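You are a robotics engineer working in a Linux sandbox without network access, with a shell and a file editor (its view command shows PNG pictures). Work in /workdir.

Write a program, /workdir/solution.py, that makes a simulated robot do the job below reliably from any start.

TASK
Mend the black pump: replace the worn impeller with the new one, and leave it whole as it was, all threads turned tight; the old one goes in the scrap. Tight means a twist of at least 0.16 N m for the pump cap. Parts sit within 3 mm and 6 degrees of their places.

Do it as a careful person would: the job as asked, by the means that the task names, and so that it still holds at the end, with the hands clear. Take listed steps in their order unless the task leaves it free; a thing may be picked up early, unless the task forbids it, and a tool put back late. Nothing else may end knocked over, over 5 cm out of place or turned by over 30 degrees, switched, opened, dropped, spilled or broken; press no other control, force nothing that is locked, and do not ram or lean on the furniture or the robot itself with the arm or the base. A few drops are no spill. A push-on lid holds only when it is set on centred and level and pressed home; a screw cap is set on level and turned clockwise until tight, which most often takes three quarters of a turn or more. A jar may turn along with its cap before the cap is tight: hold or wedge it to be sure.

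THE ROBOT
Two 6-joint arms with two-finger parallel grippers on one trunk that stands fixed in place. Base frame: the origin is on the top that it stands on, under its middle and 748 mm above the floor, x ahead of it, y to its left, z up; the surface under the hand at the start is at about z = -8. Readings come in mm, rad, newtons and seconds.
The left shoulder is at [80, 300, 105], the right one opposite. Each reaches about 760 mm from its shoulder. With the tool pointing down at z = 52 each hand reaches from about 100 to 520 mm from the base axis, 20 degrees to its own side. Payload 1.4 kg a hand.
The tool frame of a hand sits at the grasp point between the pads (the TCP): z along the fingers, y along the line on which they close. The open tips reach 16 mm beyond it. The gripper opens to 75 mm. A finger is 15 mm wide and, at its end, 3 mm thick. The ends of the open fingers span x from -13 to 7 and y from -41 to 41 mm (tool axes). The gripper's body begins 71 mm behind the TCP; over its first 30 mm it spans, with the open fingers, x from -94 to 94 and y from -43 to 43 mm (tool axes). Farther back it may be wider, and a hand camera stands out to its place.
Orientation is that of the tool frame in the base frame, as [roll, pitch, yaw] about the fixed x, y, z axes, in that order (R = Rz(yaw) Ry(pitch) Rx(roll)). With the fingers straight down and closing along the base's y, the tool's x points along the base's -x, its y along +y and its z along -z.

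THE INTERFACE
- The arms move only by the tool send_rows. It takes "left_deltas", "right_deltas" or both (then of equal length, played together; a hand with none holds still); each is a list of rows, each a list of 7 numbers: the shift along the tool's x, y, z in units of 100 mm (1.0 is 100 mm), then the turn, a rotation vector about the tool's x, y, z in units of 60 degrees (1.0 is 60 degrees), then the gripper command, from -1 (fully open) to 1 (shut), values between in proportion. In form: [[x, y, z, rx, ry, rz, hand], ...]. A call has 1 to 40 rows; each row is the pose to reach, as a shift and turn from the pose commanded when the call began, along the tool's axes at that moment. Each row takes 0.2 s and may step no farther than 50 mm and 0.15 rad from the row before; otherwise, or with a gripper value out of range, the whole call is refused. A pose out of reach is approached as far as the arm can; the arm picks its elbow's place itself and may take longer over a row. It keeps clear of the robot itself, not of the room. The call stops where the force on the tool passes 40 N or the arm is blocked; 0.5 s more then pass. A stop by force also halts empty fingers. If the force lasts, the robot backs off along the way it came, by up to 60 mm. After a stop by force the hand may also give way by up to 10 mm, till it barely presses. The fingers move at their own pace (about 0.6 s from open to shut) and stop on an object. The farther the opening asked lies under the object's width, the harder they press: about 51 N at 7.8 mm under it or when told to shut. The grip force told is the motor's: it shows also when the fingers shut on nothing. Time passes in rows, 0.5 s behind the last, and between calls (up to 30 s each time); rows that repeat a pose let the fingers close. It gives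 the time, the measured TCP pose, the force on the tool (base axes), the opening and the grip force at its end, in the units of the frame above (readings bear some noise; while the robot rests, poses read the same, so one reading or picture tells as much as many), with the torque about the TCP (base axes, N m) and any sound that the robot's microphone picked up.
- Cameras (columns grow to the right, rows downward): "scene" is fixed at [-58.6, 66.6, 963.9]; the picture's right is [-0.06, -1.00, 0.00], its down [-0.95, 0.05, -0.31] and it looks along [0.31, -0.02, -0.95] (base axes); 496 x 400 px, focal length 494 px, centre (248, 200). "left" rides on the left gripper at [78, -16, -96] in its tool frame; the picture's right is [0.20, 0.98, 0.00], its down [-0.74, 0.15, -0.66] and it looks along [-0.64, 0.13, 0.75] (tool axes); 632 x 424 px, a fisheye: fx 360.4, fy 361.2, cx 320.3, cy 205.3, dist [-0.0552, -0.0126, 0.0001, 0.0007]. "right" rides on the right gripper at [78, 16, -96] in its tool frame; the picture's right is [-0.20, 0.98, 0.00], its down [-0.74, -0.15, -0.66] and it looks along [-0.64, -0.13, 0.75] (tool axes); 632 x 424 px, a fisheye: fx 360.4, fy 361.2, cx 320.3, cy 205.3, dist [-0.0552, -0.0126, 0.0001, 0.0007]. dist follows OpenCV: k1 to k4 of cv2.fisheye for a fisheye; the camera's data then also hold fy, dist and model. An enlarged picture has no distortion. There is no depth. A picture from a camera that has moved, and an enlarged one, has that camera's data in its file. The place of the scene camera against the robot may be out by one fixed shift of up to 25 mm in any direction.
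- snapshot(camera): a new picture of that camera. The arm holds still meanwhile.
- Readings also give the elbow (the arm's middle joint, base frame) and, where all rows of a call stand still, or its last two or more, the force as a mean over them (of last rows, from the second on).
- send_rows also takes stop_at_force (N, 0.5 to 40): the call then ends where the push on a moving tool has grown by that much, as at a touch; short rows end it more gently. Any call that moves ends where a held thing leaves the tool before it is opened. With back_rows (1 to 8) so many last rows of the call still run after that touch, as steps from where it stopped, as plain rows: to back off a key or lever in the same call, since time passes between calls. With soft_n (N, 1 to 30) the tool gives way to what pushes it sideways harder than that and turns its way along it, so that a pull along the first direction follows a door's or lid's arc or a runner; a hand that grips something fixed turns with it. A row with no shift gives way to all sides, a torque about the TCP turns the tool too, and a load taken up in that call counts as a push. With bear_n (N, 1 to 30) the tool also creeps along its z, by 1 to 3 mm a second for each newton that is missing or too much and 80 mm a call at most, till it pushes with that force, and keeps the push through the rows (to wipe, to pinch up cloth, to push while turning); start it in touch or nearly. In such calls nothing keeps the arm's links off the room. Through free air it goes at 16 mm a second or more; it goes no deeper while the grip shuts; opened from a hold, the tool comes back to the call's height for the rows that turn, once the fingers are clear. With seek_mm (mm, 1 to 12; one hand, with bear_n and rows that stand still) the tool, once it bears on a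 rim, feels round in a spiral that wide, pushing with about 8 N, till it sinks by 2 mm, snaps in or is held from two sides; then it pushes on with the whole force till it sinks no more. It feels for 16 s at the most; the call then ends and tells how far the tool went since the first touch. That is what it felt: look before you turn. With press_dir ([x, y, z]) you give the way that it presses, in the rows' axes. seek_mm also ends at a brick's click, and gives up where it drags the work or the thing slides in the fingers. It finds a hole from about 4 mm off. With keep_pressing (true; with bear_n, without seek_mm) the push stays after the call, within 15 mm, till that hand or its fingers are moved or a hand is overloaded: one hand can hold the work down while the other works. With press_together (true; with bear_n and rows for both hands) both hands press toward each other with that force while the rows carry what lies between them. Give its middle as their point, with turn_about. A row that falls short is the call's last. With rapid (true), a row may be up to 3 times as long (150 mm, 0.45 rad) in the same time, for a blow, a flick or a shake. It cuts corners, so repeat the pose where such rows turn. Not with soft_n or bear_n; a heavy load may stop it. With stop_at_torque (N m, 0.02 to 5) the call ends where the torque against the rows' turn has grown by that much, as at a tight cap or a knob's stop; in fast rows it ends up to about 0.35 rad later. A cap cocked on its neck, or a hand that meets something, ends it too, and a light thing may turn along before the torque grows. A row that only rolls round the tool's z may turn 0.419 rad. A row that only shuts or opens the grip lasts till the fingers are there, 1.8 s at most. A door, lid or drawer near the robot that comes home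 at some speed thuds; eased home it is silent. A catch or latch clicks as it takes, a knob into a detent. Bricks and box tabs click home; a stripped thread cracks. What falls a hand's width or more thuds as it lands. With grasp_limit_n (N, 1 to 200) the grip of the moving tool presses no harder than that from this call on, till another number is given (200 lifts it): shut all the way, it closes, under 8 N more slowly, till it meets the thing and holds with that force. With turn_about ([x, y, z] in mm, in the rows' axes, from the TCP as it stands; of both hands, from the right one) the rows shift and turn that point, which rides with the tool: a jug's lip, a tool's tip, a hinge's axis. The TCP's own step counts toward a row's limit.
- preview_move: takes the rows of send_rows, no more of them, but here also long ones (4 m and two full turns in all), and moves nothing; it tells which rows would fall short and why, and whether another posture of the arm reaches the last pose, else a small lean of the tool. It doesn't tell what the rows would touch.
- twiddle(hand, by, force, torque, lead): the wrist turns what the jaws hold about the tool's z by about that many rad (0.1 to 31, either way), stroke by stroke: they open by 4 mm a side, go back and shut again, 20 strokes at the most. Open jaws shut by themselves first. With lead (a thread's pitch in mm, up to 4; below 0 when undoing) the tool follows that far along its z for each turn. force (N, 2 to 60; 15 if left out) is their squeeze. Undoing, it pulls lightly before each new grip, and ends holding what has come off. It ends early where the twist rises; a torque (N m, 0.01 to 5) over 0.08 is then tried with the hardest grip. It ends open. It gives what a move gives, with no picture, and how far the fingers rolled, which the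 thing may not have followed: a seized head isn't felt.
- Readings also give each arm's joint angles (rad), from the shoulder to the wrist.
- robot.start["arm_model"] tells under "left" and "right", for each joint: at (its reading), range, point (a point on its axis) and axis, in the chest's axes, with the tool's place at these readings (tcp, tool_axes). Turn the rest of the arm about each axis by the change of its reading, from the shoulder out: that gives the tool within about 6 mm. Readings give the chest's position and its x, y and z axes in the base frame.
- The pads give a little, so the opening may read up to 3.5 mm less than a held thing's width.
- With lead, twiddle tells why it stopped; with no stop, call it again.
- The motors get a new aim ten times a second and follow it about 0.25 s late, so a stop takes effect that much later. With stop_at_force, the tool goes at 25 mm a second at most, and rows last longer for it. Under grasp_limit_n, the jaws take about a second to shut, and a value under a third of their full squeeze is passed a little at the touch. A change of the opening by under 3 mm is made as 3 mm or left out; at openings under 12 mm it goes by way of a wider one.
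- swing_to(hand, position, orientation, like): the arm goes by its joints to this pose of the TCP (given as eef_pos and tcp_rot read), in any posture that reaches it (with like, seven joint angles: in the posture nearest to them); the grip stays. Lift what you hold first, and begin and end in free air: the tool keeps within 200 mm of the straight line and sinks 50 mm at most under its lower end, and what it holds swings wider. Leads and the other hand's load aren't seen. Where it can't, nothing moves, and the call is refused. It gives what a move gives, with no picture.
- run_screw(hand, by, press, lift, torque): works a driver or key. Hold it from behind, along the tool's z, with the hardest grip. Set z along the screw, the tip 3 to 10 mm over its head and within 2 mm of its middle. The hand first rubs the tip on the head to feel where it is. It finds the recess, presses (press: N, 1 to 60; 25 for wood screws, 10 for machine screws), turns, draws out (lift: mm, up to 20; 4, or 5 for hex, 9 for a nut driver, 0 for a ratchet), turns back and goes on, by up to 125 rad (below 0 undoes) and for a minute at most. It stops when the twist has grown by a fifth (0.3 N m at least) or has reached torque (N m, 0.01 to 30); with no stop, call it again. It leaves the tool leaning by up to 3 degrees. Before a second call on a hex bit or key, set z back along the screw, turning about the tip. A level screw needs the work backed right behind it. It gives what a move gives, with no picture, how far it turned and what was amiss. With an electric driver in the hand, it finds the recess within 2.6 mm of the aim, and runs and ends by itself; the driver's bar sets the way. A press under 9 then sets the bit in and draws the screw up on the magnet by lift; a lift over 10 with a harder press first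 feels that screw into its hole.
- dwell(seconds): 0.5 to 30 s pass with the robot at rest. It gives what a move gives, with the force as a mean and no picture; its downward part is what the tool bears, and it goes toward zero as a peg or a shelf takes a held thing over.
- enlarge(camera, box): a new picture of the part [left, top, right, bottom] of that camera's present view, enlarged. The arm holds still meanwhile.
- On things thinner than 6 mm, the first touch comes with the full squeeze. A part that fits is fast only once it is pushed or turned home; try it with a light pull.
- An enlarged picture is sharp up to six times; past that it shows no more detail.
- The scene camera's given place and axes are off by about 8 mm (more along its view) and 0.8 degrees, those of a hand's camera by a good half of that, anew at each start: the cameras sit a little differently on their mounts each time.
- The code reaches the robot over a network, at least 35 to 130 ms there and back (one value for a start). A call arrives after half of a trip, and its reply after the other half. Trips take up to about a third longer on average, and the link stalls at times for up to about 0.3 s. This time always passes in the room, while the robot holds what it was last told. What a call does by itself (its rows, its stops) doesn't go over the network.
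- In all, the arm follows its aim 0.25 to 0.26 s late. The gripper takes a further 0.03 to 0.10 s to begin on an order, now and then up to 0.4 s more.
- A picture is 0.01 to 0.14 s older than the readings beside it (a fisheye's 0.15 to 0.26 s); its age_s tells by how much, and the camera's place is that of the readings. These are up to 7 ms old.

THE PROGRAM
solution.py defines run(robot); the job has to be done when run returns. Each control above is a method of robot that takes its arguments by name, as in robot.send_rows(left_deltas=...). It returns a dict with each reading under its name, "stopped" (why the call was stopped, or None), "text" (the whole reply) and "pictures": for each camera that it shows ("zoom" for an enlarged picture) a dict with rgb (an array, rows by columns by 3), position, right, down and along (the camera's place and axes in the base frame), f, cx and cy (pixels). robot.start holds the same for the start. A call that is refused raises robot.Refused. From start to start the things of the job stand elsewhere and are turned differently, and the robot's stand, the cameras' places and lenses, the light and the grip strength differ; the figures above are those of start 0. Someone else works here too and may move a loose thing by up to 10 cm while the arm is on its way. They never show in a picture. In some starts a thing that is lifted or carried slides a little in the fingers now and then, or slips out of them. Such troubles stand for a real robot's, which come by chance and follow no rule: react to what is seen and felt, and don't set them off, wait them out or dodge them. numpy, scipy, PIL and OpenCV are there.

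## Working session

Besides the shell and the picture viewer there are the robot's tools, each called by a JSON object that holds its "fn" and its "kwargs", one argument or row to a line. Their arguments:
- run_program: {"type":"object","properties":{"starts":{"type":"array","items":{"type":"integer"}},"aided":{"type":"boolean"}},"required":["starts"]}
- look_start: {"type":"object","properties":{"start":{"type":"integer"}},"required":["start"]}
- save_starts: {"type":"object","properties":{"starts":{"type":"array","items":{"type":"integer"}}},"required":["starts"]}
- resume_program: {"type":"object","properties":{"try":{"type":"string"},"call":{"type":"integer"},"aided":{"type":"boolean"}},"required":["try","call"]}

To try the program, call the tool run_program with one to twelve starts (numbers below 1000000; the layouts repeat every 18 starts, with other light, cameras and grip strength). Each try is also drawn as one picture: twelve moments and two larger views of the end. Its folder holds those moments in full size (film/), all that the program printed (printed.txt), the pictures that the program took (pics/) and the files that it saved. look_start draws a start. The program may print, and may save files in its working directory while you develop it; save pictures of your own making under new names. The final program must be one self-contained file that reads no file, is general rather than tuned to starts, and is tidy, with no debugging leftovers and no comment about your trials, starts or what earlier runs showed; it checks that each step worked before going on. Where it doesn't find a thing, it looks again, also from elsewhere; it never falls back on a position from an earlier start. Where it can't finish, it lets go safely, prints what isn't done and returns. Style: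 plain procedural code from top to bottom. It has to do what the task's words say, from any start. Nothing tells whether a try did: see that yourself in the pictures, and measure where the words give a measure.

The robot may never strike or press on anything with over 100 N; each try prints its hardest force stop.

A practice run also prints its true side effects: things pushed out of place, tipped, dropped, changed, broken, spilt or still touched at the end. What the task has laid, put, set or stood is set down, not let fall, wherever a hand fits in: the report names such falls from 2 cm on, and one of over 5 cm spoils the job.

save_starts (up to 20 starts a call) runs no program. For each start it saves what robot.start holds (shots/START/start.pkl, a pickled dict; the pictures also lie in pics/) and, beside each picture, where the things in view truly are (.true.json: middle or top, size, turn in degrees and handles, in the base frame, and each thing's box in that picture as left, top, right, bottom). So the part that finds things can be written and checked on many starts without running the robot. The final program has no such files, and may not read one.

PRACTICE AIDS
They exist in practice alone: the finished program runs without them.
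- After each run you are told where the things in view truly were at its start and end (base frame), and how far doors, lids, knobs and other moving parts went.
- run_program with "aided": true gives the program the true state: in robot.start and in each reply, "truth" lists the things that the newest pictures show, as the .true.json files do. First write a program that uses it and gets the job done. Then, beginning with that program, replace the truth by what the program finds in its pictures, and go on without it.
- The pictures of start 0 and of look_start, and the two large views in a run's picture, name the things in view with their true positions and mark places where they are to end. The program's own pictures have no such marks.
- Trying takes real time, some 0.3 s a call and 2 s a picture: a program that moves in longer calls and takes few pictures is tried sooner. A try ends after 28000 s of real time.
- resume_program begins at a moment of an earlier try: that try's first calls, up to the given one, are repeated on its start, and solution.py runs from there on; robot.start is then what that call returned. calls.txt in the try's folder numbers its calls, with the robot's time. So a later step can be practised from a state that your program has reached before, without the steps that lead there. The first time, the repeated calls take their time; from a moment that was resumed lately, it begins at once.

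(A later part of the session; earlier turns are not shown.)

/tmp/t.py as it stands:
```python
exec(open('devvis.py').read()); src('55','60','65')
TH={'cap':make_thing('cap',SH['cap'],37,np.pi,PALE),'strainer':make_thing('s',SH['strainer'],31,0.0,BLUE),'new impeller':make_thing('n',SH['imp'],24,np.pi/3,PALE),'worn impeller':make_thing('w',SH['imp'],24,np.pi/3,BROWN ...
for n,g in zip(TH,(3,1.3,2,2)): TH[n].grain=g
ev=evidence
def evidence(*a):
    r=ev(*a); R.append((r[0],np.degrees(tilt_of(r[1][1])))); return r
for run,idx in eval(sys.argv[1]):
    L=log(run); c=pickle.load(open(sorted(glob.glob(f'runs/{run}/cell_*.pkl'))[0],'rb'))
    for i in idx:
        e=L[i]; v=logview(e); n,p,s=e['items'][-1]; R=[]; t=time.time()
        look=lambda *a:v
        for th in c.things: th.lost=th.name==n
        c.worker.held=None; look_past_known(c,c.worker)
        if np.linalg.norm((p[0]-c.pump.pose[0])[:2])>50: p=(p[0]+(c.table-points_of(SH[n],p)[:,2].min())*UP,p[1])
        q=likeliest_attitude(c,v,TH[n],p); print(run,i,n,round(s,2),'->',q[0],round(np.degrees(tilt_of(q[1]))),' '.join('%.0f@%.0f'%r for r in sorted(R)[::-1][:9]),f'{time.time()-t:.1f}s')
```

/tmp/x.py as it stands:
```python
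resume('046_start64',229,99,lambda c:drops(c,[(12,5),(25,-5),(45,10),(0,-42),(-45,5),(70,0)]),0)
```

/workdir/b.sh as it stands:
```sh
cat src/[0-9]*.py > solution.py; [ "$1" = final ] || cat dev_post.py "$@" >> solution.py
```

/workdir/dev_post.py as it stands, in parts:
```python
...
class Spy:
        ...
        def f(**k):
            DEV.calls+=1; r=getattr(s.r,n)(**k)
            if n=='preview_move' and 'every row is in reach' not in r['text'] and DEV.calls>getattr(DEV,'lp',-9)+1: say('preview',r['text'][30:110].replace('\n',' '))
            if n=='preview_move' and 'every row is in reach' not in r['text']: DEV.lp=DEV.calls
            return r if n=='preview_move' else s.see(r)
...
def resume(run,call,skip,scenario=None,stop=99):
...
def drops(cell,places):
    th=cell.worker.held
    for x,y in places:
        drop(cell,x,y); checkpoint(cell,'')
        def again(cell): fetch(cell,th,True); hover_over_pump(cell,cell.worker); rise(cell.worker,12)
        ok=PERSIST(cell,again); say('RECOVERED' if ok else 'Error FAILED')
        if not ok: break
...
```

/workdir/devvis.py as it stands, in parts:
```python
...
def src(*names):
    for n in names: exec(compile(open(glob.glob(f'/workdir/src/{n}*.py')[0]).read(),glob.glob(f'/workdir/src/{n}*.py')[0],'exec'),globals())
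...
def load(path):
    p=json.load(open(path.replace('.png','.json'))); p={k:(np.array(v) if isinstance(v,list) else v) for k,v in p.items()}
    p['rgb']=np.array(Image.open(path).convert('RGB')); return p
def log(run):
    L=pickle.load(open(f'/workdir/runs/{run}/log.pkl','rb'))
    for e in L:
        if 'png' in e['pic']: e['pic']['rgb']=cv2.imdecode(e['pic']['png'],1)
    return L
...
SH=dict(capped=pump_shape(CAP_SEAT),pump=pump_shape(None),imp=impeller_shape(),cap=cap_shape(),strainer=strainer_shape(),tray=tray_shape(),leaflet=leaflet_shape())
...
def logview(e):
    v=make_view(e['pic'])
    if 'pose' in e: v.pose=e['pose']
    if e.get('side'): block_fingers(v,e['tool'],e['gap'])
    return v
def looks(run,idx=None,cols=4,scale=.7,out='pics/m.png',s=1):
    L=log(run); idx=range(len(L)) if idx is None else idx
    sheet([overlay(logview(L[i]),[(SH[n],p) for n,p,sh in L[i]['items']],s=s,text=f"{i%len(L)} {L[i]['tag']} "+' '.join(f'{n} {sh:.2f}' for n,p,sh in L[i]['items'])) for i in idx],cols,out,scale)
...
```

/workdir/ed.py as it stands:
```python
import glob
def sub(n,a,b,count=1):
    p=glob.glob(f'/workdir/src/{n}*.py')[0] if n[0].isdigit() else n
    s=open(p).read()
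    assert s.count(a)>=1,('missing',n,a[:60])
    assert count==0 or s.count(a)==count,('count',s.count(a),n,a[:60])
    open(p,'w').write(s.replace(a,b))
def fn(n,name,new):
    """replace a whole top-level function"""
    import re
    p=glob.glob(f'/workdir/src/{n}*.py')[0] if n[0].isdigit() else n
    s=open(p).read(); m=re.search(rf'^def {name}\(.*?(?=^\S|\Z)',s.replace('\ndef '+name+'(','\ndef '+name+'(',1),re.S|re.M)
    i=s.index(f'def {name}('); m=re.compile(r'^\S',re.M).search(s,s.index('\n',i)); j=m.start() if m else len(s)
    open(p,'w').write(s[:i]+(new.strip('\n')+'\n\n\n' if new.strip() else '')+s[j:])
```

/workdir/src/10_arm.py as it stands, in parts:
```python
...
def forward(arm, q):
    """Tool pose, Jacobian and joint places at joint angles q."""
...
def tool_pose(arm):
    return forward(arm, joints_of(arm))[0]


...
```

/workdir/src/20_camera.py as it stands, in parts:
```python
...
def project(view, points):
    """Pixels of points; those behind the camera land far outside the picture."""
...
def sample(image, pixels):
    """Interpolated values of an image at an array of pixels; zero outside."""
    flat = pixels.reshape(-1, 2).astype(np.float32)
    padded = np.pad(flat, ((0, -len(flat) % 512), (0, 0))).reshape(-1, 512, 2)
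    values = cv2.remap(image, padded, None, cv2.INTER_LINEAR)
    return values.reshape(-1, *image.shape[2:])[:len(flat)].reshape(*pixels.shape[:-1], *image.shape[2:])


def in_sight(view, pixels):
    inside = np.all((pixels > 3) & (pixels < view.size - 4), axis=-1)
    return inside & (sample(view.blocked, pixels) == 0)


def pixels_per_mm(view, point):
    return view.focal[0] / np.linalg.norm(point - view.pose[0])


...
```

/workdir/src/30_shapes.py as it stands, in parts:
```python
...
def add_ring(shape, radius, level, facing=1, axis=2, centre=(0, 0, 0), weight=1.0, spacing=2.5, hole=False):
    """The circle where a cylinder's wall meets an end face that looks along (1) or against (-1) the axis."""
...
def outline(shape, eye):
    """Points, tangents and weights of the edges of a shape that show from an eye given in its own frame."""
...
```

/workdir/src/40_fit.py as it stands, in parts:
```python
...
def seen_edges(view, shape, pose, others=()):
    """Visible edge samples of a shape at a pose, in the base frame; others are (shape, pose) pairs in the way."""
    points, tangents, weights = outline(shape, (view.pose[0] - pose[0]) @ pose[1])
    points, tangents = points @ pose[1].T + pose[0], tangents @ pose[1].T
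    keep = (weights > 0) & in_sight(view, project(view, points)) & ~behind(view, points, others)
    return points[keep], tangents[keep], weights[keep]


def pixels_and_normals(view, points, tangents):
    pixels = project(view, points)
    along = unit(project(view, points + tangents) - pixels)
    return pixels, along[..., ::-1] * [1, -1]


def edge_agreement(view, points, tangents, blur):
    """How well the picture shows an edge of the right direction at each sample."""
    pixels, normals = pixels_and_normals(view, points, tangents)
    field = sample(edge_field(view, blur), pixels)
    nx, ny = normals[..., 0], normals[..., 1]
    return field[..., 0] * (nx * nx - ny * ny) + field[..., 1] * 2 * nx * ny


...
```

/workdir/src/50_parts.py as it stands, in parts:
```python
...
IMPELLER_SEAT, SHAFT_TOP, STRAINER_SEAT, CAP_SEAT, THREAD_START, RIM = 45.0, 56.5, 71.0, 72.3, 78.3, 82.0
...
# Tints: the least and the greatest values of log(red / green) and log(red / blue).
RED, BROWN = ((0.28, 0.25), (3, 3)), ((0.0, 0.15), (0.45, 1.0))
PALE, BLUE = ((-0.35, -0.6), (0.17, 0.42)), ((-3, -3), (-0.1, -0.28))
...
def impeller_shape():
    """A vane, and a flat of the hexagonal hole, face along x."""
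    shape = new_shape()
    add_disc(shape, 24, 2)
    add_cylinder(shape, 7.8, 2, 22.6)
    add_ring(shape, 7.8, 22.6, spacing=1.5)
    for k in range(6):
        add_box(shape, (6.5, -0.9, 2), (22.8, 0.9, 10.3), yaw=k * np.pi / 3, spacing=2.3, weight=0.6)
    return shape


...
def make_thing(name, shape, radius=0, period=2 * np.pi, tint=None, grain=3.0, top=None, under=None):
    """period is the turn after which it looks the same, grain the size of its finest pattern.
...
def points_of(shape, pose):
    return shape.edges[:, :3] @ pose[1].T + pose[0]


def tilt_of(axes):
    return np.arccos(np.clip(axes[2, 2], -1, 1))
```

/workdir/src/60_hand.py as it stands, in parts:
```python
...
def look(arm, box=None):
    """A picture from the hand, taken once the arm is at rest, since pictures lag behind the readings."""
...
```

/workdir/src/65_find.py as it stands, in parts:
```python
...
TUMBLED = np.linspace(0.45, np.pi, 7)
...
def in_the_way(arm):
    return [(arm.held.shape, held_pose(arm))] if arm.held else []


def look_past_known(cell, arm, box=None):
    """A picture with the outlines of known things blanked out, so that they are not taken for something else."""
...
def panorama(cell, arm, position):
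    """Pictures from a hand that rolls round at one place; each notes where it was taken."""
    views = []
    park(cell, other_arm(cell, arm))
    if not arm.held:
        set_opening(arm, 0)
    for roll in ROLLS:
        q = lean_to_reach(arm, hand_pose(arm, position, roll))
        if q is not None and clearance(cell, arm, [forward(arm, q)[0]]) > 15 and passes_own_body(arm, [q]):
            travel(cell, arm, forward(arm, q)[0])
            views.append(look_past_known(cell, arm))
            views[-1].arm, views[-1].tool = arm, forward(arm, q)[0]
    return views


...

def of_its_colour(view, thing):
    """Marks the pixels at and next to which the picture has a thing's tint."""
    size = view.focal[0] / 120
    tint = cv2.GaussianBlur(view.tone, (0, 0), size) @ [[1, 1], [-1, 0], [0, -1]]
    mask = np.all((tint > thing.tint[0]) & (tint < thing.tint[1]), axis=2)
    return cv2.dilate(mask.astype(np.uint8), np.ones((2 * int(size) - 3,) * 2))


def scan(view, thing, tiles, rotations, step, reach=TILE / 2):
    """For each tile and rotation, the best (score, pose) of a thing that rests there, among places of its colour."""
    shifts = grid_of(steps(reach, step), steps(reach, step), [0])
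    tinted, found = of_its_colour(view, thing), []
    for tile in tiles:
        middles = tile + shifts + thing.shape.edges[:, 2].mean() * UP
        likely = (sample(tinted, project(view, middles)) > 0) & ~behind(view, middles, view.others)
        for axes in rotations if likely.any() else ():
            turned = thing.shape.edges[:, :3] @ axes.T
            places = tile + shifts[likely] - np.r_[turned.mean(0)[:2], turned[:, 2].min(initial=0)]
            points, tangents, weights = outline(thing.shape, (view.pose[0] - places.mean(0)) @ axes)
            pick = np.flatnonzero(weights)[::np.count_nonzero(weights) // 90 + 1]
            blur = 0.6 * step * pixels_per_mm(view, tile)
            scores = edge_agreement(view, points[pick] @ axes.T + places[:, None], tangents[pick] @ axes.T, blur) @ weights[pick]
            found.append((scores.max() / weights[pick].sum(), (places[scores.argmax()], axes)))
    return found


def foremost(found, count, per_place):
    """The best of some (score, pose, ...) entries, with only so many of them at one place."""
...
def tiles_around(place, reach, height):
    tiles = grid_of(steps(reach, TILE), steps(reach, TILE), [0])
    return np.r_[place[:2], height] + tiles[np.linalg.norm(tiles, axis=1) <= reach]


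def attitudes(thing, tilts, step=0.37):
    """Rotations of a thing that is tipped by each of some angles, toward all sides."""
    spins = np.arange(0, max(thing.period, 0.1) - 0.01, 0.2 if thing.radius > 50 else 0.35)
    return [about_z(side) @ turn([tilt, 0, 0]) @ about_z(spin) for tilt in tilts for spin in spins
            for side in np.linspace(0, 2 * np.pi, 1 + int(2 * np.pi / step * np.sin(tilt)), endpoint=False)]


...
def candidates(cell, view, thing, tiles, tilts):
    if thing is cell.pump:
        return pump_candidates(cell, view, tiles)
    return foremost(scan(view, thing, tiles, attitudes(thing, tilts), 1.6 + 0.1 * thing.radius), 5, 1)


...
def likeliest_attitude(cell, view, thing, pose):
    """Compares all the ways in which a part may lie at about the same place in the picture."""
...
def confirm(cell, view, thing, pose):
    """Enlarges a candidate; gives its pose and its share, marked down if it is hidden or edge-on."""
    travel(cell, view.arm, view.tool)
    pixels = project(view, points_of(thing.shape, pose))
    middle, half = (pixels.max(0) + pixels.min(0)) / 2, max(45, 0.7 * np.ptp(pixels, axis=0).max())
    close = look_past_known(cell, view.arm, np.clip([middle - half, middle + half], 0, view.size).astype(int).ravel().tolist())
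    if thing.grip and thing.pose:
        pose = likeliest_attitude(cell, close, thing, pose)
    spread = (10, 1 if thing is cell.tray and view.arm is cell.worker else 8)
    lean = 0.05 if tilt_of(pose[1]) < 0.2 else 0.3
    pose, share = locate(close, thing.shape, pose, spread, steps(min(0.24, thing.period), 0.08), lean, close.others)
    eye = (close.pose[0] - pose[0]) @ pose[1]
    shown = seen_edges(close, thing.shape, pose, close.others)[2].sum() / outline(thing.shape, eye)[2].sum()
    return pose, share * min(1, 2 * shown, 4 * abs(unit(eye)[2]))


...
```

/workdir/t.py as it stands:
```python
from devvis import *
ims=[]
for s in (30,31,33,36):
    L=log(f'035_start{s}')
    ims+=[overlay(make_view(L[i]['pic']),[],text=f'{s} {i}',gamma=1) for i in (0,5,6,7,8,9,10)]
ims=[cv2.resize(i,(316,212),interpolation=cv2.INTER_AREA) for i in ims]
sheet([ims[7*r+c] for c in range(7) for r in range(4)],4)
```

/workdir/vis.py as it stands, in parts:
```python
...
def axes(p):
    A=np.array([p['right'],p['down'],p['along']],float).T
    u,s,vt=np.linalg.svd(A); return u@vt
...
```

```bash
cd /workdir && python - <<'E'
exec(open('ed.py').read())
fn('65','look_past_known','''
def look_out(cell, arm, box=None):
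    """A picture for searching; it notes where it was taken and what may hide things in it."""
    view = look(arm, box)
    view.arm, view.tool = arm, tool_pose(arm)
    view.others = in_the_way(arm) + [(t.shape, t.pose) for t in (cell.stand, cell.pump, cell.leaflet) if not t.lost]
    return view


def blank_known(cell, view):
    """Blanks out the outlines of known things, so that they are not taken for something else."""
    known = [t for t in cell.things if not (t.lost or t.seat or t is view.arm.held)]
    points = np.vstack([seen_edges(view, t.shape, t.pose, view.others)[0] for t in known])
    for point, pixel in zip(points, np.round(project(view, points)).astype(int).tolist()):
        cv2.circle(view.blocked, pixel, round(2 * pixels_per_mm(view, point)), 255, -1)
''')
sub('65','''            views.append(look_past_known(cell, arm))
            views[-1].arm, views[-1].tool = arm, forward(arm, q)[0]
''','''            views.append(look_out(cell, arm))
            blank_known(cell, views[-1])
''')
sub('65','"""Pictures from a hand that rolls round at one place; each notes where it was taken."""','"""Pictures from a hand that rolls round at one place."""')
fn('65','likeliest_attitude','''
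def ways_to_lie(cell, view, thing, pose):
    """The best matches, for every tilt, of a part at about the same place in the picture."""
    points, poses, step = points_of(thing.shape, pose), [], 3.3 * thing.grain / thing.radius
    tiles, ray = [np.r_[points.mean(0)[:2], points[:, 2].min()]], points.mean(0) - view.pose[0]
    if tiles[0][2] > cell.table + 20:
        tiles = tiles[0] + np.outer(cell.table + np.linspace(37, RIM, 7) - tiles[0][2], ray / ray[2])
    for tilt in np.linspace(0, np.pi, round(np.pi / step)):
        matches = scan(view, thing, tiles, attitudes(thing, [tilt], step), thing.grain, 12 + 3 * thing.grain)
        poses += [match[1] for match in foremost(matches, 6, 6)]
    return poses
''')
sub('65','''    close = look_past_known(cell, view.arm, np.clip([middle - half, middle + half], 0, view.size).astype(int).ravel().tolist())
    if thing.grip and thing.pose:
        pose = likeliest_attitude(cell, close, thing, pose)
''','''    close = look_out(cell, view.arm, np.clip([middle - half, middle + half], 0, view.size).astype(int).ravel().tolist())
    rivals = ways_to_lie(cell, close, thing, pose) if thing.grip and thing.pose else []
    blank_known(cell, close)
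    if rivals:
        pose = max((evidence(close, thing, start) for start in (pose, *rivals)), key=lambda found: found[0])[1]
''')
sub('/tmp/t.py','c.worker.held=None; look_past_known(c,c.worker)','c.worker.held=None; look_out(c,c.worker)')
sub('/tmp/t.py','q=likeliest_attitude(c,v,TH[n],p)','W=ways_to_lie(c,v,TH[n],p); blank_known(c,v); q=max((evidence(v,TH[n],w) for w in W),key=lambda f:f[0])[1]')
E
python /tmp/t.py "[('050_start64',[7,8,19,39,40,49]),('048_start71',[91])]"
```

```text
050_start64 7 strainer 0.48 -> [279.84 115.28  76.36] 22 60@22 59@22 59@22 57@22 51@23 50@158 49@19 48@157 48@158 39.9s
050_start64 8 strainer 0.57 -> [281.18 115.41  76.21] 22 64@22 62@22 57@20 49@161 49@158 48@156 48@159 47@163 45@27 41.2s
050_start64 19 strainer 0.66 -> [280.63 116.06  73.91] 22 60@22 59@22 57@22 48@158 48@158 47@158 28@25 27@17 27@18 38.3s
050_start64 39 strainer 0.52 -> [280.36 116.15  74.6 ] 22 59@22 59@22 56@22 55@22 46@158 29@18 28@155 27@104 26@18 40.1s
050_start64 40 strainer 0.52 -> [280.27 115.09  75.49] 22 64@22 53@158 42@21 38@160 37@159 33@25 32@156 30@26 28@162 40.9s
050_start64 49 strainer 0.59 -> [281.58 116.08  74.79] 22 63@22 62@22 40@23 30@156 27@106 24@148 23@93 23@106 22@18 40.8s
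048_start71 91 cap 0.61 -> [  92.86 -434.29   38.8 ] 171 53@171 52@171 51@171 51@171 51@171 49@171 45@170 44@171 44@172 8.4s
```

```bash
cd /workdir && sh b.sh /tmp/x.py
```

```text
(no output)
```

{"fn": "resume_program", "kwargs": {
  "try": "046_start64",
  "call": 229,
  "aided": true
}}

```text
start 64: the program ran to its end; ended at 885 s after 522 calls; force stops 0; side effects: pump strainer is still touched; picture: runs/051_start64/film.png
truly, at the start (base frame, mm): new impeller middle [226.0, -76.0, 11.0], turned 131.0 degrees; pump cap middle [282.0, 118.0, 93.0], turned 8.0 degrees; scrap tray top [439.0, 244.0, 3.0], turned -161.0 degrees; scrap middle [439.0, 244.0, 11.0], turned -161.0 degrees; leaflet middle [513.0, -60.0, 131.0], turned -148.0 degrees
truly, at the end (base frame, mm): new impeller middle [226.0, -76.0, 11.0], turned 131.0 degrees; coin strainer middle [283.0, 117.0, 111.0], turned -141.0 degrees; pump cap middle [297.0, 341.0, 20.0], turned -171.0 degrees; worn impeller middle [282.0, 118.0, 56.0], turned -137.0 degrees; scrap tray top [439.0, 244.0, 3.0], turned -161.0 degrees; scrap middle [439.0, 244.0, 11.0], turned -161.0 degrees; leaflet middle [513.0, -60.0, 131.0], turned -148.0 degrees
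294#231 MOVED coin strainer [276.0, 107.0, 111.0] [283.0, 119.0, 82.0] 24 | 296#233 DROP strainer 12 5 T[283, 119, 82]y-128t24 | 401#311 RECOVERED | 404#313 MOVED coin strainer [262.0, 104.0, 111.0] [ [619s cpu 153, 0 pecks, 84 pics]
```

```bash
cd /workdir && cut -c1-130 runs/051_start64/dev.txt | grep -v "preview\|BACK" | head -110
```

```text
294#231 MOVED coin strainer [276.0, 107.0, 111.0] [283.0, 119.0, 82.0] 24
296#233 DROP strainer 12 5 T[283, 119, 82]y-128t24
325#272 panorama left [273.8 106.8 162.7] 7 to pic 6
332#276  confirm stra [280.2 115.2  75.4] t24 0.76 pic 7
332#276 found strainer [280.2 115.2  75.4] y151t24 T[283, 119, 82]y-128t24
332#277 take left strainer T[283, 119, 82]y-128t24
380#294  at [-1.6  0.3 25.1
386#299 hold stra [-0.4 -0.5  0.2][0.2 0.4 0.1] T[283, 119, 123]y-129t24
395#305 hold stra [0.7 0.3 0.1][ 0.4 -0.1 -0.1] T[280, 117, 109]y125t0
401#311 RECOVERED
404#313 MOVED coin strainer [262.0, 104.0, 111.0] [267.0, 104.0, 91.0] 0
407#315 DROP strainer 25 -5 T[267, 104, 91]y134t0
435#354 panorama left [261.  104.  162.7] 7 to pic 20
444#359  confirm stra [266.2 105.7  84.4] t0 0.83 pic 21
444#359 found strainer [266.2 105.7  84.4] y52t0 T[267, 104, 91]y134t0
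444#360 take left strainer T[267, 104, 91]y134t0
491#379  at [-1.6  0.2 24.6
496#384 hold stra [-0.3 -0.5  0.6][ 0.   0.  -0.1] T[268, 106, 112]y134t0
499#389 hold stra [ 0.8 -0.3  0.1][ 0.   0.1 -0.1] T[283, 118, 109]y125t1
506#395 RECOVERED
510#397 MOVED coin strainer [257.0, 81.0, 110.0] [188.0, -17.0, 9.0] 0
512#399 DROP strainer 45 10 T[188, -17, 9]y126t0
541#438 panorama left [255.   81.6 162.7] 7 to pic 34
547#442  confirm stra [184.8 -17.2   3.1] t1 0.8 pic 35
547#442 found strainer [184.8 -17.2   3.1] y154t1 T[188, -17, 9]y126t0
547#443 take left strainer T[188, -17, 9]y126t0
579#462  at [-2.7  0.3 24. 
585#467 hold stra [ 0.3 -0.5 -0.4][-0.3 -0.1 -0. ] T[189, -18, 38]y126t0
593#473 hold stra [-0.1 -0.   0.1][-0.1  0.   0. ] T[285, 119, 111]y-165t1
601#481 RECOVERED
605#483 MOVED coin strainer [253.0, 148.0, 114.0] [155.0, 270.0, 9.0] 1
608#485 DROP strainer 0 -42 T[155, 270, 9]y126t0
637#524 panorama left [252.9 149.3 162.7] 7 to pic 48
640#528  confirm stra [153.1 272.1  -0.2] t0 0.8 pic 49
640#528 found strainer [153.1 272.1  -0.2] y-51t0 T[155, 270, 9]y126t0
640#533 take left strainer T[155, 270, 9]y126t0
673#559  at [-2.4  0.9 24.7
679#564 hold stra [-0.4 -0.4 -0. ][-0.2 -0.1  0. ] T[154, 269, 38]y126t0
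688#570 hold stra [-0.1 -0.5  0.2][-0.3  0.1 -0.1] T[282, 117, 106]y41t0
696#578 RECOVERED
700#580 MOVED coin strainer [317.0, 145.0, 110.0] [417.0, 108.0, 9.0] 0
702#582 DROP strainer -45 5 T[417, 108, 9]y29t0
730#621 panorama left [316.  145.8 162.7] 7 to pic 62
734#625  confirm stra [415.7 108.3  -0.1] t0 0.84 pic 63
734#625 found strainer [415.7 108.3  -0.1] y154t0 T[417, 108, 9]y29t0
734#626 take left strainer T[417, 108, 9]y29t0
770#647  at [-2.4 -0.2 23.6
775#652 hold stra [-0.  -0.3 -0.2][-0.2 -0.2 -0.1] T[418, 109, 39]y29t0
783#658 hold stra [-0.1 -0.1  0.1][0.1 0.1 0. ] T[282, 120, 110]y99t0
790#665 RECOVERED
795#667 MOVED coin strainer [231.0, 68.0, 112.0] [104.0, -51.0, 9.0] 0
798#669 DROP strainer 70 0 T[104, -51, 9]y98t0
828#709 panorama left [229.1  68.4 162.7] 7 to pic 76
834#713  confirm stra [100.9 -50.8   4. ] t1 0.72 pic 77
834#713 found strainer [100.9 -50.8   4. ] y103t1 T[104, -51, 9]y98t0
834#714 take left strainer T[104, -51, 9]y98t0
863#733  at [-1.9 -0.  24.2
868#738 hold stra [-0.7  0.  -0.7][-0.  -0.2  0. ] T[105, -52, 40]y98t0
878#744 hold stra [0.  0.  0.4][-0.   0.1  0. ] T[280, 117, 111]y-142t0
885#751 RECOVERED
The pump is mended.
```

```bash
cd /workdir && cat > /tmp/x.py <<'E'
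resume('046_start64',260,99,lambda c:drops(c,[(0,0),(3,2),(9,-4),(16,8),(28,0),(45,0),(-42,5),(0,-36)]),0)
E
sh b.sh /tmp/x.py
```

```text
(no output)
```

{"fn": "resume_program", "kwargs": {
  "try": "046_start64",
  "call": 260,
  "aided": true
}}

```text
start 64: the program ran to its end; ended at 853 s after 489 calls; force stops 3, the hardest at 44 N; side effects: none; picture: runs/052_start64/film.png
truly, at the start (base frame, mm): new impeller middle [226.0, -76.0, 11.0], turned 131.0 degrees; pump cap middle [282.0, 118.0, 93.0], turned 8.0 degrees; scrap tray top [439.0, 244.0, 3.0], turned -161.0 degrees; scrap middle [439.0, 244.0, 11.0], turned -161.0 degrees; leaflet middle [513.0, -60.0, 131.0], turned -148.0 degrees
truly, at the end (base frame, mm): new impeller middle [226.0, -76.0, 11.0], turned 131.0 degrees; coin strainer middle [208.0, -4.0, 9.0], turned -157.0 degrees; pump cap middle [297.0, 341.0, 20.0], turned -171.0 degrees; worn impeller middle [292.0, 109.0, 56.0], turned 170.0 degrees; scrap tray top [439.0, 244.0, 3.0], turned -161.0 degrees; scrap middle [439.0, 244.0, 11.0], turned -161.0 degrees; leaflet middle [513.0, -60.0, 131.0], turned -148.0 degrees
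330#262 MOVED worn impeller [283.0, 117.0, 113.0] [283.0, 117.0, 63.0] 3 | 332#264 DROP worn impeller 0 0 T[283, 117, 63]y-136t3 | 414#344 RECOVERED | 417#346 MOVED worn impeller [282.0, 115.0, 113.0] [527s cpu 108, 0 pecks, 68 pics]
```

```bash
cd /workdir && cut -c1-130 runs/052_start64/dev.txt | grep -v "preview\|BACK\|MOVED\|hold" | head -110
```

```text
332#264 DROP worn impeller 0 0 T[283, 117, 63]y-136t3
360#303 panorama left [281.  117.3 162.7] 7 to pic 6
370#307  confirm worn [279.2 118.   54.7] t2 0.82 pic 7
370#307 found worn impeller [279.2 118.   54.7] y43t2 T[283, 117, 63]y-136t3
370#308 take left worn impeller T[283, 117, 63]y-136t3
399#328  at [-2.7  0.4 29.4
414#344 RECOVERED
419#348 DROP worn impeller 3 2 T[283, 121, 64]y-138t15
447#387 panorama left [279.9 114.1 162.7] 7 to pic 20
456#391  confirm worn [279.3 117.1  55.4] t15 0.8 pic 21
456#391 found worn impeller [279.3 117.1  55.4] y-137t15 T[283, 121, 64]y-138t15
456#392 take left worn impeller T[283, 121, 64]y-138t15
486#412  at [-1.4 -0.1 29.1
504#430 RECOVERED
510#434 DROP worn impeller 9 -4 T[287, 115, 65]y-101t19
539#473 panorama left [271.6 113.2 162.7] 7 to pic 34
549#477  confirm worn [280.4 117.5  57.1] t19 0.74 pic 35
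549#477 found worn impeller [280.4 117.5  57.1] y79t19 T[287, 115, 65]y-101t19
549#478 take left worn impeller T[287, 115, 65]y-101t19
578#497  at [ 1.   0.4 33.9
601#514 let go worn impeller [283.1 249.3  -0.3] T[283, 251, 11]y-80t0
601#515 take left worn impeller T[283, 251, 11]y-80t0
616#532  at [-1.7 -0.1 29.5
635#549 RECOVERED
640#553 DROP worn impeller 16 8 T[292, 109, 56]y170t139
669#592 panorama left [274.8 101.6 162.7] 7 to pic 51
680#596  confirm worn [275.5 115.9  83. ] t126 0.66 pic 52
680#596 found worn impeller [275.5 115.9  83. ] y89t126 T[292, 109, 56]y170t139
680#597 take left worn impeller T[292, 109, 56]y170t139
Setback: the worn impeller is not where it was
733#643 panorama left [275.5 115.9 162.7] 7 to pic 60
744#647  confirm worn [283.1 114.6  68.5] t140 0.92 pic 61
744#647 found worn impeller [283.1 114.6  68.5] y70t140 T[292, 109, 56]y170t139
744#648 take left worn impeller T[292, 109, 56]y170t139
786#678 STOP the force on the tool passed its limit at 43 N (the readings
Setback: the left arm was stopped on its way
788#680 STOP the held thing left the tool
Setback: the left arm was stopped on its way
794#684 take left worn impeller T[292, 109, 56]y170t139
820#714 STOP the force on the tool passed its limit at 44 N (the readings
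Setback: the left arm was stopped on its way
823#716 STOP the held thing left the tool
Setback: the left arm was stopped on its way
828#720 take left worn impeller T[292, 109, 56]y170t139
851#747 STOP the force on the tool passed its limit at 40 N (the readings
Setback: the left arm was stopped on its way
853#749 STOP the held thing left the tool
Setback: the left arm was stopped on its way
853#749 Error FAILED
The pump is mended.
```

```bash
cd /workdir && python - <<'E'
exec(open('devvis.py').read())
looks('052_start64',[35,36,37,38,52,53,61,63],4,0.5)
E
```

```text
(no output)
```

View /workdir/pics/m.png

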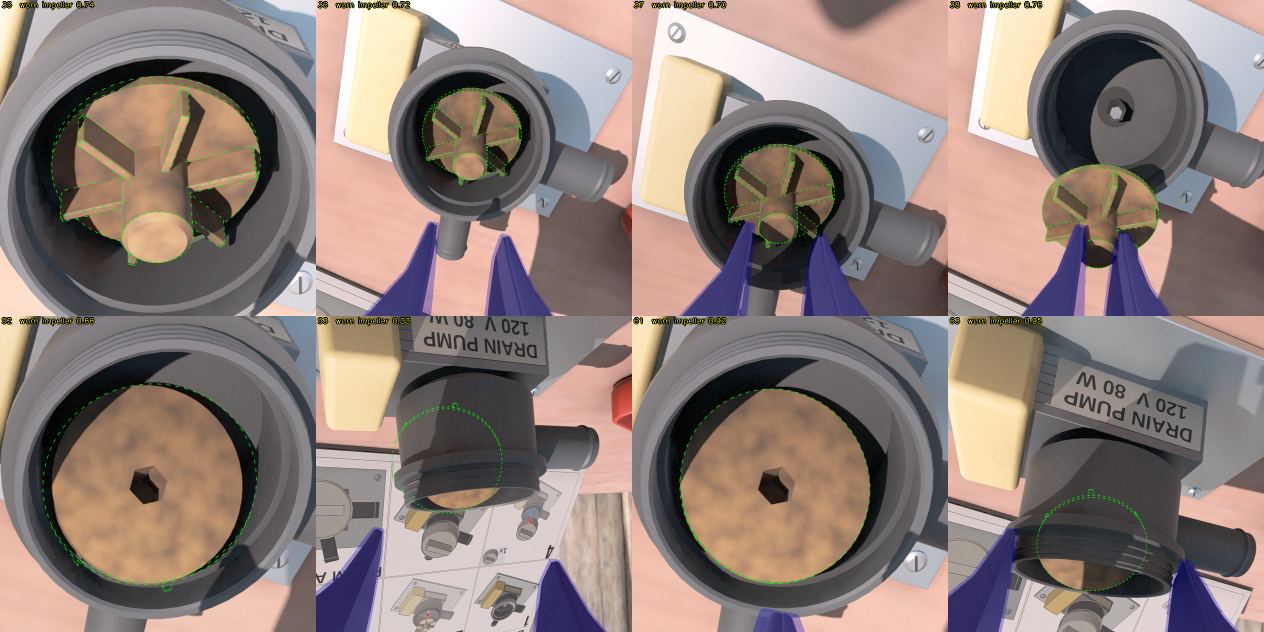

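```bash
cd /workdir && python - <<'E'
exec(open('ed.py').read())
sub('50','''    add_ring(shape, 7.8, 22.6, spacing=1.5)
''','''    add_ring(shape, 7.8, 22.6, spacing=1.5)
    add_ring(shape, 4.3, 0, facing=-1, hole=True)
''')
E
cat > /tmp/x.py <<'E'
resume('046_start64',260,99,lambda c:drops(c,[(45,0),(-42,5),(0,-38),(66,0),(-15,60),(52,-10)]),0)
E
sh b.sh /tmp/x.py
```

```text
(no output)
```

{"fn": "resume_program", "kwargs": {
  "try": "046_start64",
  "call": 260,
  "aided": true
}}

```text
start 64: the program ran to its end; ended at 4248 s after 1695 calls; force stops 0; side effects: pump impeller worn was dropped, not set down; picture: runs/053_start64/film.png
truly, at the start (base frame, mm): new impeller middle [226.0, -76.0, 11.0], turned 131.0 degrees; pump cap middle [282.0, 118.0, 93.0], turned 8.0 degrees; scrap tray top [439.0, 244.0, 3.0], turned -161.0 degrees; scrap middle [439.0, 244.0, 11.0], turned -161.0 degrees; leaflet middle [513.0, -60.0, 131.0], turned -148.0 degrees
truly, at the end (base frame, mm): new impeller middle [126.0, -3.0, 12.0], turned 103.0 degrees; coin strainer middle [211.0, -18.0, 9.0], turned -152.0 degrees; pump cap middle [297.0, 341.0, 20.0], turned -171.0 degrees; worn impeller middle [339.0, 259.0, 12.0], turned 152.0 degrees; scrap tray top [439.0, 244.0, 3.0], turned -161.0 degrees; leaflet middle [513.0, -60.0, 131.0], turned -148.0 degrees; scrap middle [439.0, 244.0, 11.0], turned -161.0 degrees
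331#262 MOVED coin strainer [208.0, -4.0, 9.0] [210.0, -17.0, 9.0] 0 | 331#262 MOVED worn impeller [251.0, 86.0, 113.0] [76.0, -97.0, 12.0] 3 | 334#264 DROP worn impeller 45 0 T[76, -97, 11]y-72t0 | 4 [7061s cpu 4667, 0 pecks, 331 pics]
```

```bash
cd /workdir && cut -c1-130 runs/053_start64/dev.txt | grep -v "preview\|BACK\|MOVED\|hold" | head -110
```

```text
334#264 DROP worn impeller 45 0 T[76, -97, 11]y-72t0
362#303 panorama left [249.4  86.  162.7] 7 to pic 6
435#323  confirm worn [ 72.6 -95.2   4.1] t1 0.68 pic 11
435#323 found worn impeller [ 72.6 -95.2   4.1] y167t1 T[76, -97, 11]y-72t0
435#324 take left worn impeller T[76, -97, 11]y-72t0
455#339  at [-1.1 -1.  30.3
474#356 RECOVERED
480#360 DROP worn impeller -42 5 T[339, 259, 12]y152t136
508#399 panorama left [314.8 143.4 162.7] 7 to pic 24
802#503 panorama left [187.9 221.4 162.7] 7 to pic 47
1119#610 panorama left [210.1 297.1 165. ] 7 to pic 70
1441#722 panorama right [ 210.1 -296.9  165. ] 7 to pic 93
1532#748  confirm worn [223.  -87.2 -10. ] t3 0.62 pic 99
1532#748 found worn impeller [223.  -87.2 -10. ] y10t3 T[339, 259, 12]y152t136
1541#752 take left worn impeller T[339, 259, 12]y152t136
1548#756 OOR row 17 (row 17: the arm would meet the robot's body; short by 8.0 mm and 0.07 ra
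Setback: the left arm has fallen short of its goal
1553#760 take left worn impeller T[339, 259, 12]y152t136
1579#786  at [-2.6 -0.2 30.1
1598#802 RECOVERED
1604#806 DROP worn impeller 0 -38 T[339, 259, 12]y152t136
1631#845 panorama left [254.9 145.  162.7] 7 to pic 112
1720#866  confirm worn [149.3 208.1   2.4] t1 0.7 pic 117
1720#866 found worn impeller [149.3 208.1   2.4] y131t1 T[339, 259, 12]y152t136
1720#870 take left worn impeller T[339, 259, 12]y152t136
1748#893 OOR row 5 (row 5: the arm would meet the robot's body; short by 3.0 mm and 0.0 rad) 
1749#894 OOR row 1 (row 1: the arm would meet the robot's body; short by 8.0 mm and 0.017 rad
1750#895 OOR row 1 (row 1: the arm would meet the robot's body; short by 9.0 mm and 0.017 rad
1751#896 OOR row 1 (row 1: the arm would meet the robot's body; short by 8.0 mm and 0.017 rad
1752#897 OOR row 1 (row 1: the arm would meet the robot's body; short by 9.0 mm and 0.017 rad
1752#897  at [-3.2 -1.  34.2
1773#913 let go worn impeller [280.4 248.8   0.1] T[339, 259, 12]y152t136
1773#914 take left worn impeller T[339, 259, 12]y152t136
1785#928  at [-0.3  0.9 30.1
1804#945 RECOVERED
1811#949 DROP worn impeller 66 0 T[339, 259, 12]y152t136
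1840#985 panorama left [231.9  73.6 162.7] 6 to pic 132
1852#990  confirm worn [165.9  21.4   4.3] t1 0.74 pic 133
1852#990 found worn impeller [165.9  21.4   4.3] y-80t1 T[339, 259, 12]y152t136
1852#991 take left worn impeller T[339, 259, 12]y152t136
1876#1011  at [-2.7 -0.7 28.8
Setback: the fingers have missed the worn impeller
1910#1053 panorama left [231.9  73.6 162.7] 7 to pic 142
1923#1057  confirm worn [ 94.7 -48.5   5.3] t1 0.7 pic 143
1923#1057 found worn impeller [ 94.7 -48.5   5.3] y156t1 T[339, 259, 12]y152t136
1923#1058 take left worn impeller T[339, 259, 12]y152t136
1941#1072  at [-1.4 -1.1 30.6
1959#1089 RECOVERED
1966#1093 DROP worn impeller -15 60 T[339, 259, 12]y152t136
1994#1132 panorama left [334.9  84.5 162.7] 7 to pic 156
2002#1136  confirm worn [487.9 134.9   1.9] t1 0.61 pic 157
2002#1136 found worn impeller [487.9 134.9   1.9] y21t1 T[339, 259, 12]y152t136
2002#1137 take left worn impeller T[339, 259, 12]y152t136
2028#1154  at [-2.2  0.9 30.4
2059#1177 RECOVERED
2065#1181 DROP worn impeller 52 -10 T[339, 259, 12]y152t136
2091#1220 panorama left [236.7  89.7 162.7] 7 to pic 171
2171#1240  confirm worn [134.4   8.   17.1] t164 0.51 pic 176
2179#1244  confirm worn [135.7  11.6  23.6] t162 0.5 pic 177
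2346#1285 found worn impeller [134.4   8.   17.1] y-100t164 T[339, 259, 12]y152t136
2346#1286 take left worn impeller T[339, 259, 12]y152t136
Setback: the worn impeller is not where it was
2407#1333 panorama left [236.7  89.7 162.7] 7 to pic 195
2486#1353  confirm worn [134.9  11.3  23.5] t162 0.48 pic 200
2494#1357  confirm worn [135.1   6.5  16.1] t165 0.5 pic 201
2662#1397 found worn impeller [135.1   6.5  16.1] y-94t165 T[339, 259, 12]y152t136
2662#1398 take left worn impeller T[339, 259, 12]y152t136
Setback: the worn impeller is not where it was
2718#1444 panorama left [236.7  89.7 162.7] 7 to pic 219
2797#1465  confirm worn [137.2  11.   23.4] t163 0.49 pic 224
2983#1510 found worn impeller [137.2  11.   23.4] y-101t163 T[339, 259, 12]y152t136
2983#1511 take left worn impeller T[339, 259, 12]y152t136
Setback: the worn impeller is not where it was
3037#1553 panorama left [236.7  89.7 162.7] 6 to pic 242
3107#1573  confirm worn [136.    9.7  15.1] t103 0.54 pic 247
3114#1577  confirm worn [136.8  12.   23.2] t162 0.5 pic 248
3276#1617 found worn impeller [136.    9.7  15.1] y-22t103 T[339, 259, 12]y152t136
3276#1618 take left worn impeller T[339, 259, 12]y152t136
Setback: the worn impeller is not where it was
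3331#1664 panorama left [236.7  89.7 162.7] 7 to pic 266
3423#1688  confirm worn [137.2  10.8  23.3] t163 0.49 pic 272
3607#1729 found worn impeller [137.2  10.8  23.3] y-102t163 T[339, 259, 12]y152t136
3607#1730 take left worn impeller T[339, 259, 12]y152t136
Setback: the worn impeller is not where it was
3660#1772 panorama left [236.7  89.7 162.7] 6 to pic 289
3819#1820  confirm worn [133.2  13.   20.6] t106 0.49 pic 301
3914#1836 found worn impeller [133.2  13.   20.6] y-7t106 T[339, 259, 12]y152t136
3914#1837 take left worn impeller T[339, 259, 12]y152t136
Setback: the worn impeller is not where it was
3968#1882 panorama left [236.7  89.7 162.7] 7 to pic 313
4050#1902  confirm worn [135.7   8.   16.6] t165 0.5 pic 318
4225#1948 found worn impeller [135.7   8.   16.6] y-109t165 T[339, 259, 12]y152t136
4225#1949 take left worn impeller T[339, 259, 12]y152t136
Setback: the worn impeller is not where it was
4248#1955 Error FAILED
The pump is mended.
```

```bash
cd /workdir && python - <<'E'
exec(open('devvis.py').read())
looks('053_start64',[20,23,29,30,33,34,35,36,99,176,177,187],4,0.5)
E
```

```text
(no output)
```

View /workdir/pics/m.png

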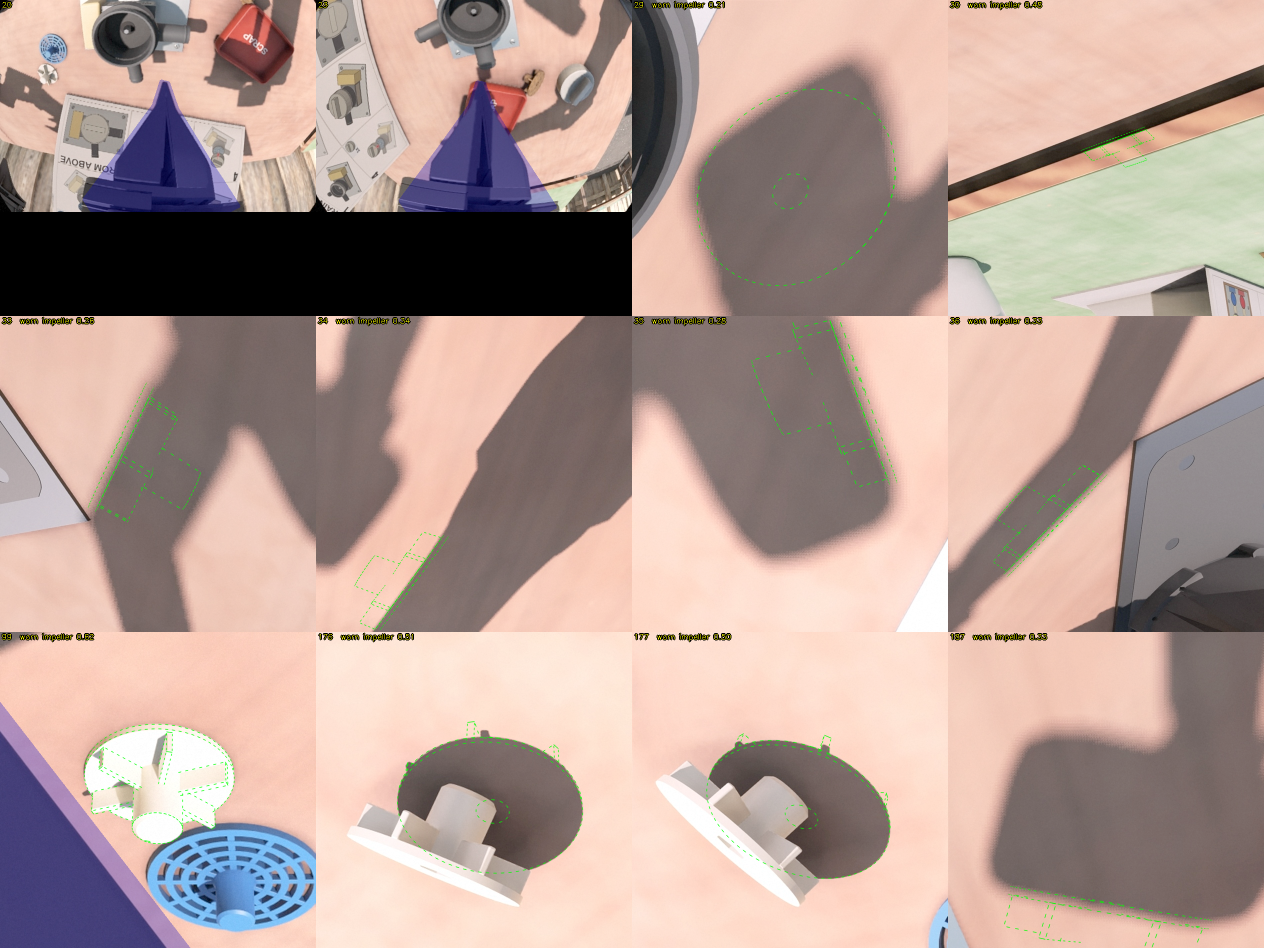

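```bash
cd /workdir && python - <<'E'
exec(open('devvis.py').read())
S={}
for f in sorted(glob.glob('runs/04[256]_*/log.pkl')):
    L=pickle.load(open(f,'rb'))
    for e in L:
        for n,p,s in e['items'][-1:]:
            if n in('strainer','worn impeller','new impeller','cap','scrap tray') and s>0.52 and 'pose' in e:
                e['pic']['rgb']=cv2.imdecode(e['pic']['png'],1)
                v=logview(e); P=points_of(SH[n],p); px=project(v,P.mean(0)+np.vstack([k*(P-P.mean(0)) for k in (.4,.8)])); px=px[in_sight(v,px)]
                if len(px)>20: S.setdefault(n,[]).append(np.median(sample(v.tone,px)@[[1,1],[-1,0],[0,-1]],axis=0))
                del e['pic']['rgb']
for n in S: print(n,len(S[n]),'\n',np.percentile(S[n],[0,2,10,50,90,98,100],axis=0).T)
E
```

```text
cap 352 
 [[-0.19 -0.16 -0.12 -0.04  0.04  0.07  0.08]
 [-0.36 -0.32 -0.18 -0.04  0.07  0.13  0.16]]
strainer 134 
 [[-0.6  -0.57 -0.51 -0.36 -0.27 -0.24 -0.09]
 [-0.99 -0.97 -0.86 -0.71 -0.56 -0.47 -0.16]]
worn impeller 98 
 [[0.04 0.1  0.14 0.26 0.28 0.3  0.32]
 [0.12 0.26 0.34 0.53 0.62 0.69 0.75]]
scrap tray 64 
 [[0.3  0.45 0.57 0.71 0.85 0.93 1.  ]
 [0.34 0.52 0.62 0.9  1.13 1.27 1.3 ]]
new impeller 138 
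 [[-0.1  -0.09 -0.07  0.    0.07  0.09  0.1 ]
 [-0.18 -0.15 -0.06  0.06  0.17  0.23  0.28]]
```

```bash
cd /workdir && python - <<'E'
exec(open('ed.py').read())
fn('65','of_its_colour','''
def has_tint(thing, tones):
    tint = tones @ [[1, 1], [-1, 0], [0, -1]]
    return np.all((tint > thing.tint[0]) & (tint < thing.tint[1]), axis=-1)


def of_its_colour(view, thing):
    """Marks the pixels at and next to which the picture has a thing's tint."""
    size = view.focal[0] / 120
    mask = has_tint(thing, cv2.GaussianBlur(view.tone, (0, 0), size))
    return cv2.dilate(mask.astype(np.uint8), np.ones((2 * round(size) - 1,) * 2))


def match_scores(view, shape, places, axes, blur):
    """How well a shape matches at each of some places. Edges that all run one way, as along a shadow, count for little."""
    middle = places.mean(0)
    points, tangents, weights = outline(shape, (view.pose[0] - middle) @ axes)
    pick = np.flatnonzero(weights)[::np.count_nonzero(weights) // 90 + 1]
    points, tangents, weights = points[pick] @ axes.T, tangents[pick] @ axes.T, weights[pick] / weights[pick].sum()
    agreement = edge_agreement(view, points + places[:, None], tangents, blur * pixels_per_mm(view, middle))
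    directions = (pixels_and_normals(view, points + middle, tangents)[1] @ [1, 1j]) ** 2
    return agreement @ weights - LAM * np.abs(np.maximum(agreement, 0) @ (weights * directions))
''')
sub('65','''            points, tangents, weights = outline(thing.shape, (view.pose[0] - places.mean(0)) @ axes)
            pick = np.flatnonzero(weights)[::np.count_nonzero(weights) // 90 + 1]
            blur = 0.6 * step * pixels_per_mm(view, tile)
            scores = edge_agreement(view, points[pick] @ axes.T + places[:, None], tangents[pick] @ axes.T, blur) @ weights[pick]
            found.append((scores.max() / weights[pick].sum(), (places[scores.argmax()], axes)))
''','''            scores = match_scores(view, thing.shape, places, axes, 0.6 * step)
            found.append((scores.max(), (places[scores.argmax()], axes)))
''')
sub('50','((0.0, 0.15), (0.45, 1.0))','((0.06, 0.2), (0.45, 1.0))')
E
cat > /tmp/t3.py <<'E'
exec(open('devvis.py').read()); src('55','60','65')
run='053_start64'; L=log(run); c=pickle.load(open(sorted(glob.glob(f'runs/{run}/cell_*.pkl'))[0],'rb'))
TH={'new impeller':make_thing('n',SH['imp'],24,np.pi/3,PALE,2),'worn impeller':make_thing('w',SH['imp'],24,np.pi/3,BROWN,2)}
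c.worker.held=None
for n,idx,T,at in (('worn impeller',(22,23,24),(339,259),(315,143)),('worn impeller',(43,44,45),(339,259),(315,143)),('new impeller',(165,166,167),(124,-3),(236,89))):
  for LAM in eval(sys.argv[1]):
    found=[]; t=time.time()
    for i in idx:
        v=logview(L[i]); look=lambda *a:v; look_out(c,c.worker); blank_known(c,v)
        found+=[(*m,i) for m in candidates(c,v,TH[n],tiles_around(np.array(at),330,c.table),TUMBLED[3:])]
    print(n,LAM,f'{time.time()-t:.0f}s',' '.join(f"{s:.2f}{'*' if np.linalg.norm(p[0][:2]-T)<25 else ''}@{np.degrees(tilt_of(p[1])):.0f}" for s,p,i in foremost(found,8,2)))
E
python /tmp/t3.py "(0,.6,1)"
```

```text
worn impeller 0 52s 0.92@129 0.84@129 0.83@129 0.80@103 0.79@129 0.79@129 0.76@129 0.75@129
worn impeller 0.6 53s 0.70@129 0.63@129 0.60@154 0.49*@180 0.49@154 0.46@129 0.43@129 0.43@103
worn impeller 1 52s 0.68@129 0.61@103 0.57@154 0.48*@180 0.45@103 0.42@129 0.39*@154 0.32@154
worn impeller 0 65s 0.84@103 0.84@154 0.83@154 0.78@103 0.77@103 0.74@129 0.73@103 0.71@129
worn impeller 0.6 65s 0.81@154 0.76@129 0.61*@129 0.56*@129 0.52@129 0.46@154 0.44@103 0.41@129
worn impeller 1 69s 0.79@154 0.73@129 0.59*@129 0.54*@129 0.47@154 0.43@103 0.40@154 0.37@129
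new impeller 0 29s 1.03@129 0.93@103 0.90@129 0.86*@154 0.70@129 0.66@129 0.66@129 0.65@129
new impeller 0.6 31s 0.84@103 0.80*@154 0.48@129 0.42@129 0.41@129 0.40@129 0.38@129 0.38@129
new impeller 1 30s 0.79*@154 0.78@103 0.44@129 0.40@129 0.40@129 0.37@129 0.34@129 0.32@129
```

```bash
cd /workdir && sed -i "s/{'\*' if np.linalg.norm(p\[0\]\[:2\]-T)<25 else ''}/{p[0][:2].astype(int)}/; s/foremost(found,8,2)/foremost(found,6,2)/" /tmp/t3.py && python /tmp/t3.py "(.8,)"
```

```text
worn impeller 0.8 52s 0.69[217 232]@129 0.62[221 231]@103 0.58[221 173]@154 0.48[331 257]@180 0.47[543 235]@103 0.44[435 245]@129
worn impeller 0.8 68s 0.80[202 257]@154 0.74[199 253]@129 0.60[329 268]@129 0.55[323 267]@129 0.49[193 362]@129 0.43[267 281]@103
new impeller 0.8 32s 0.81[143  16]@103 0.79[139  12]@154 0.46[398 100]@129 0.41[ 151 -141]@129 0.41[309 199]@129 0.39[ 147 -141]@129
```

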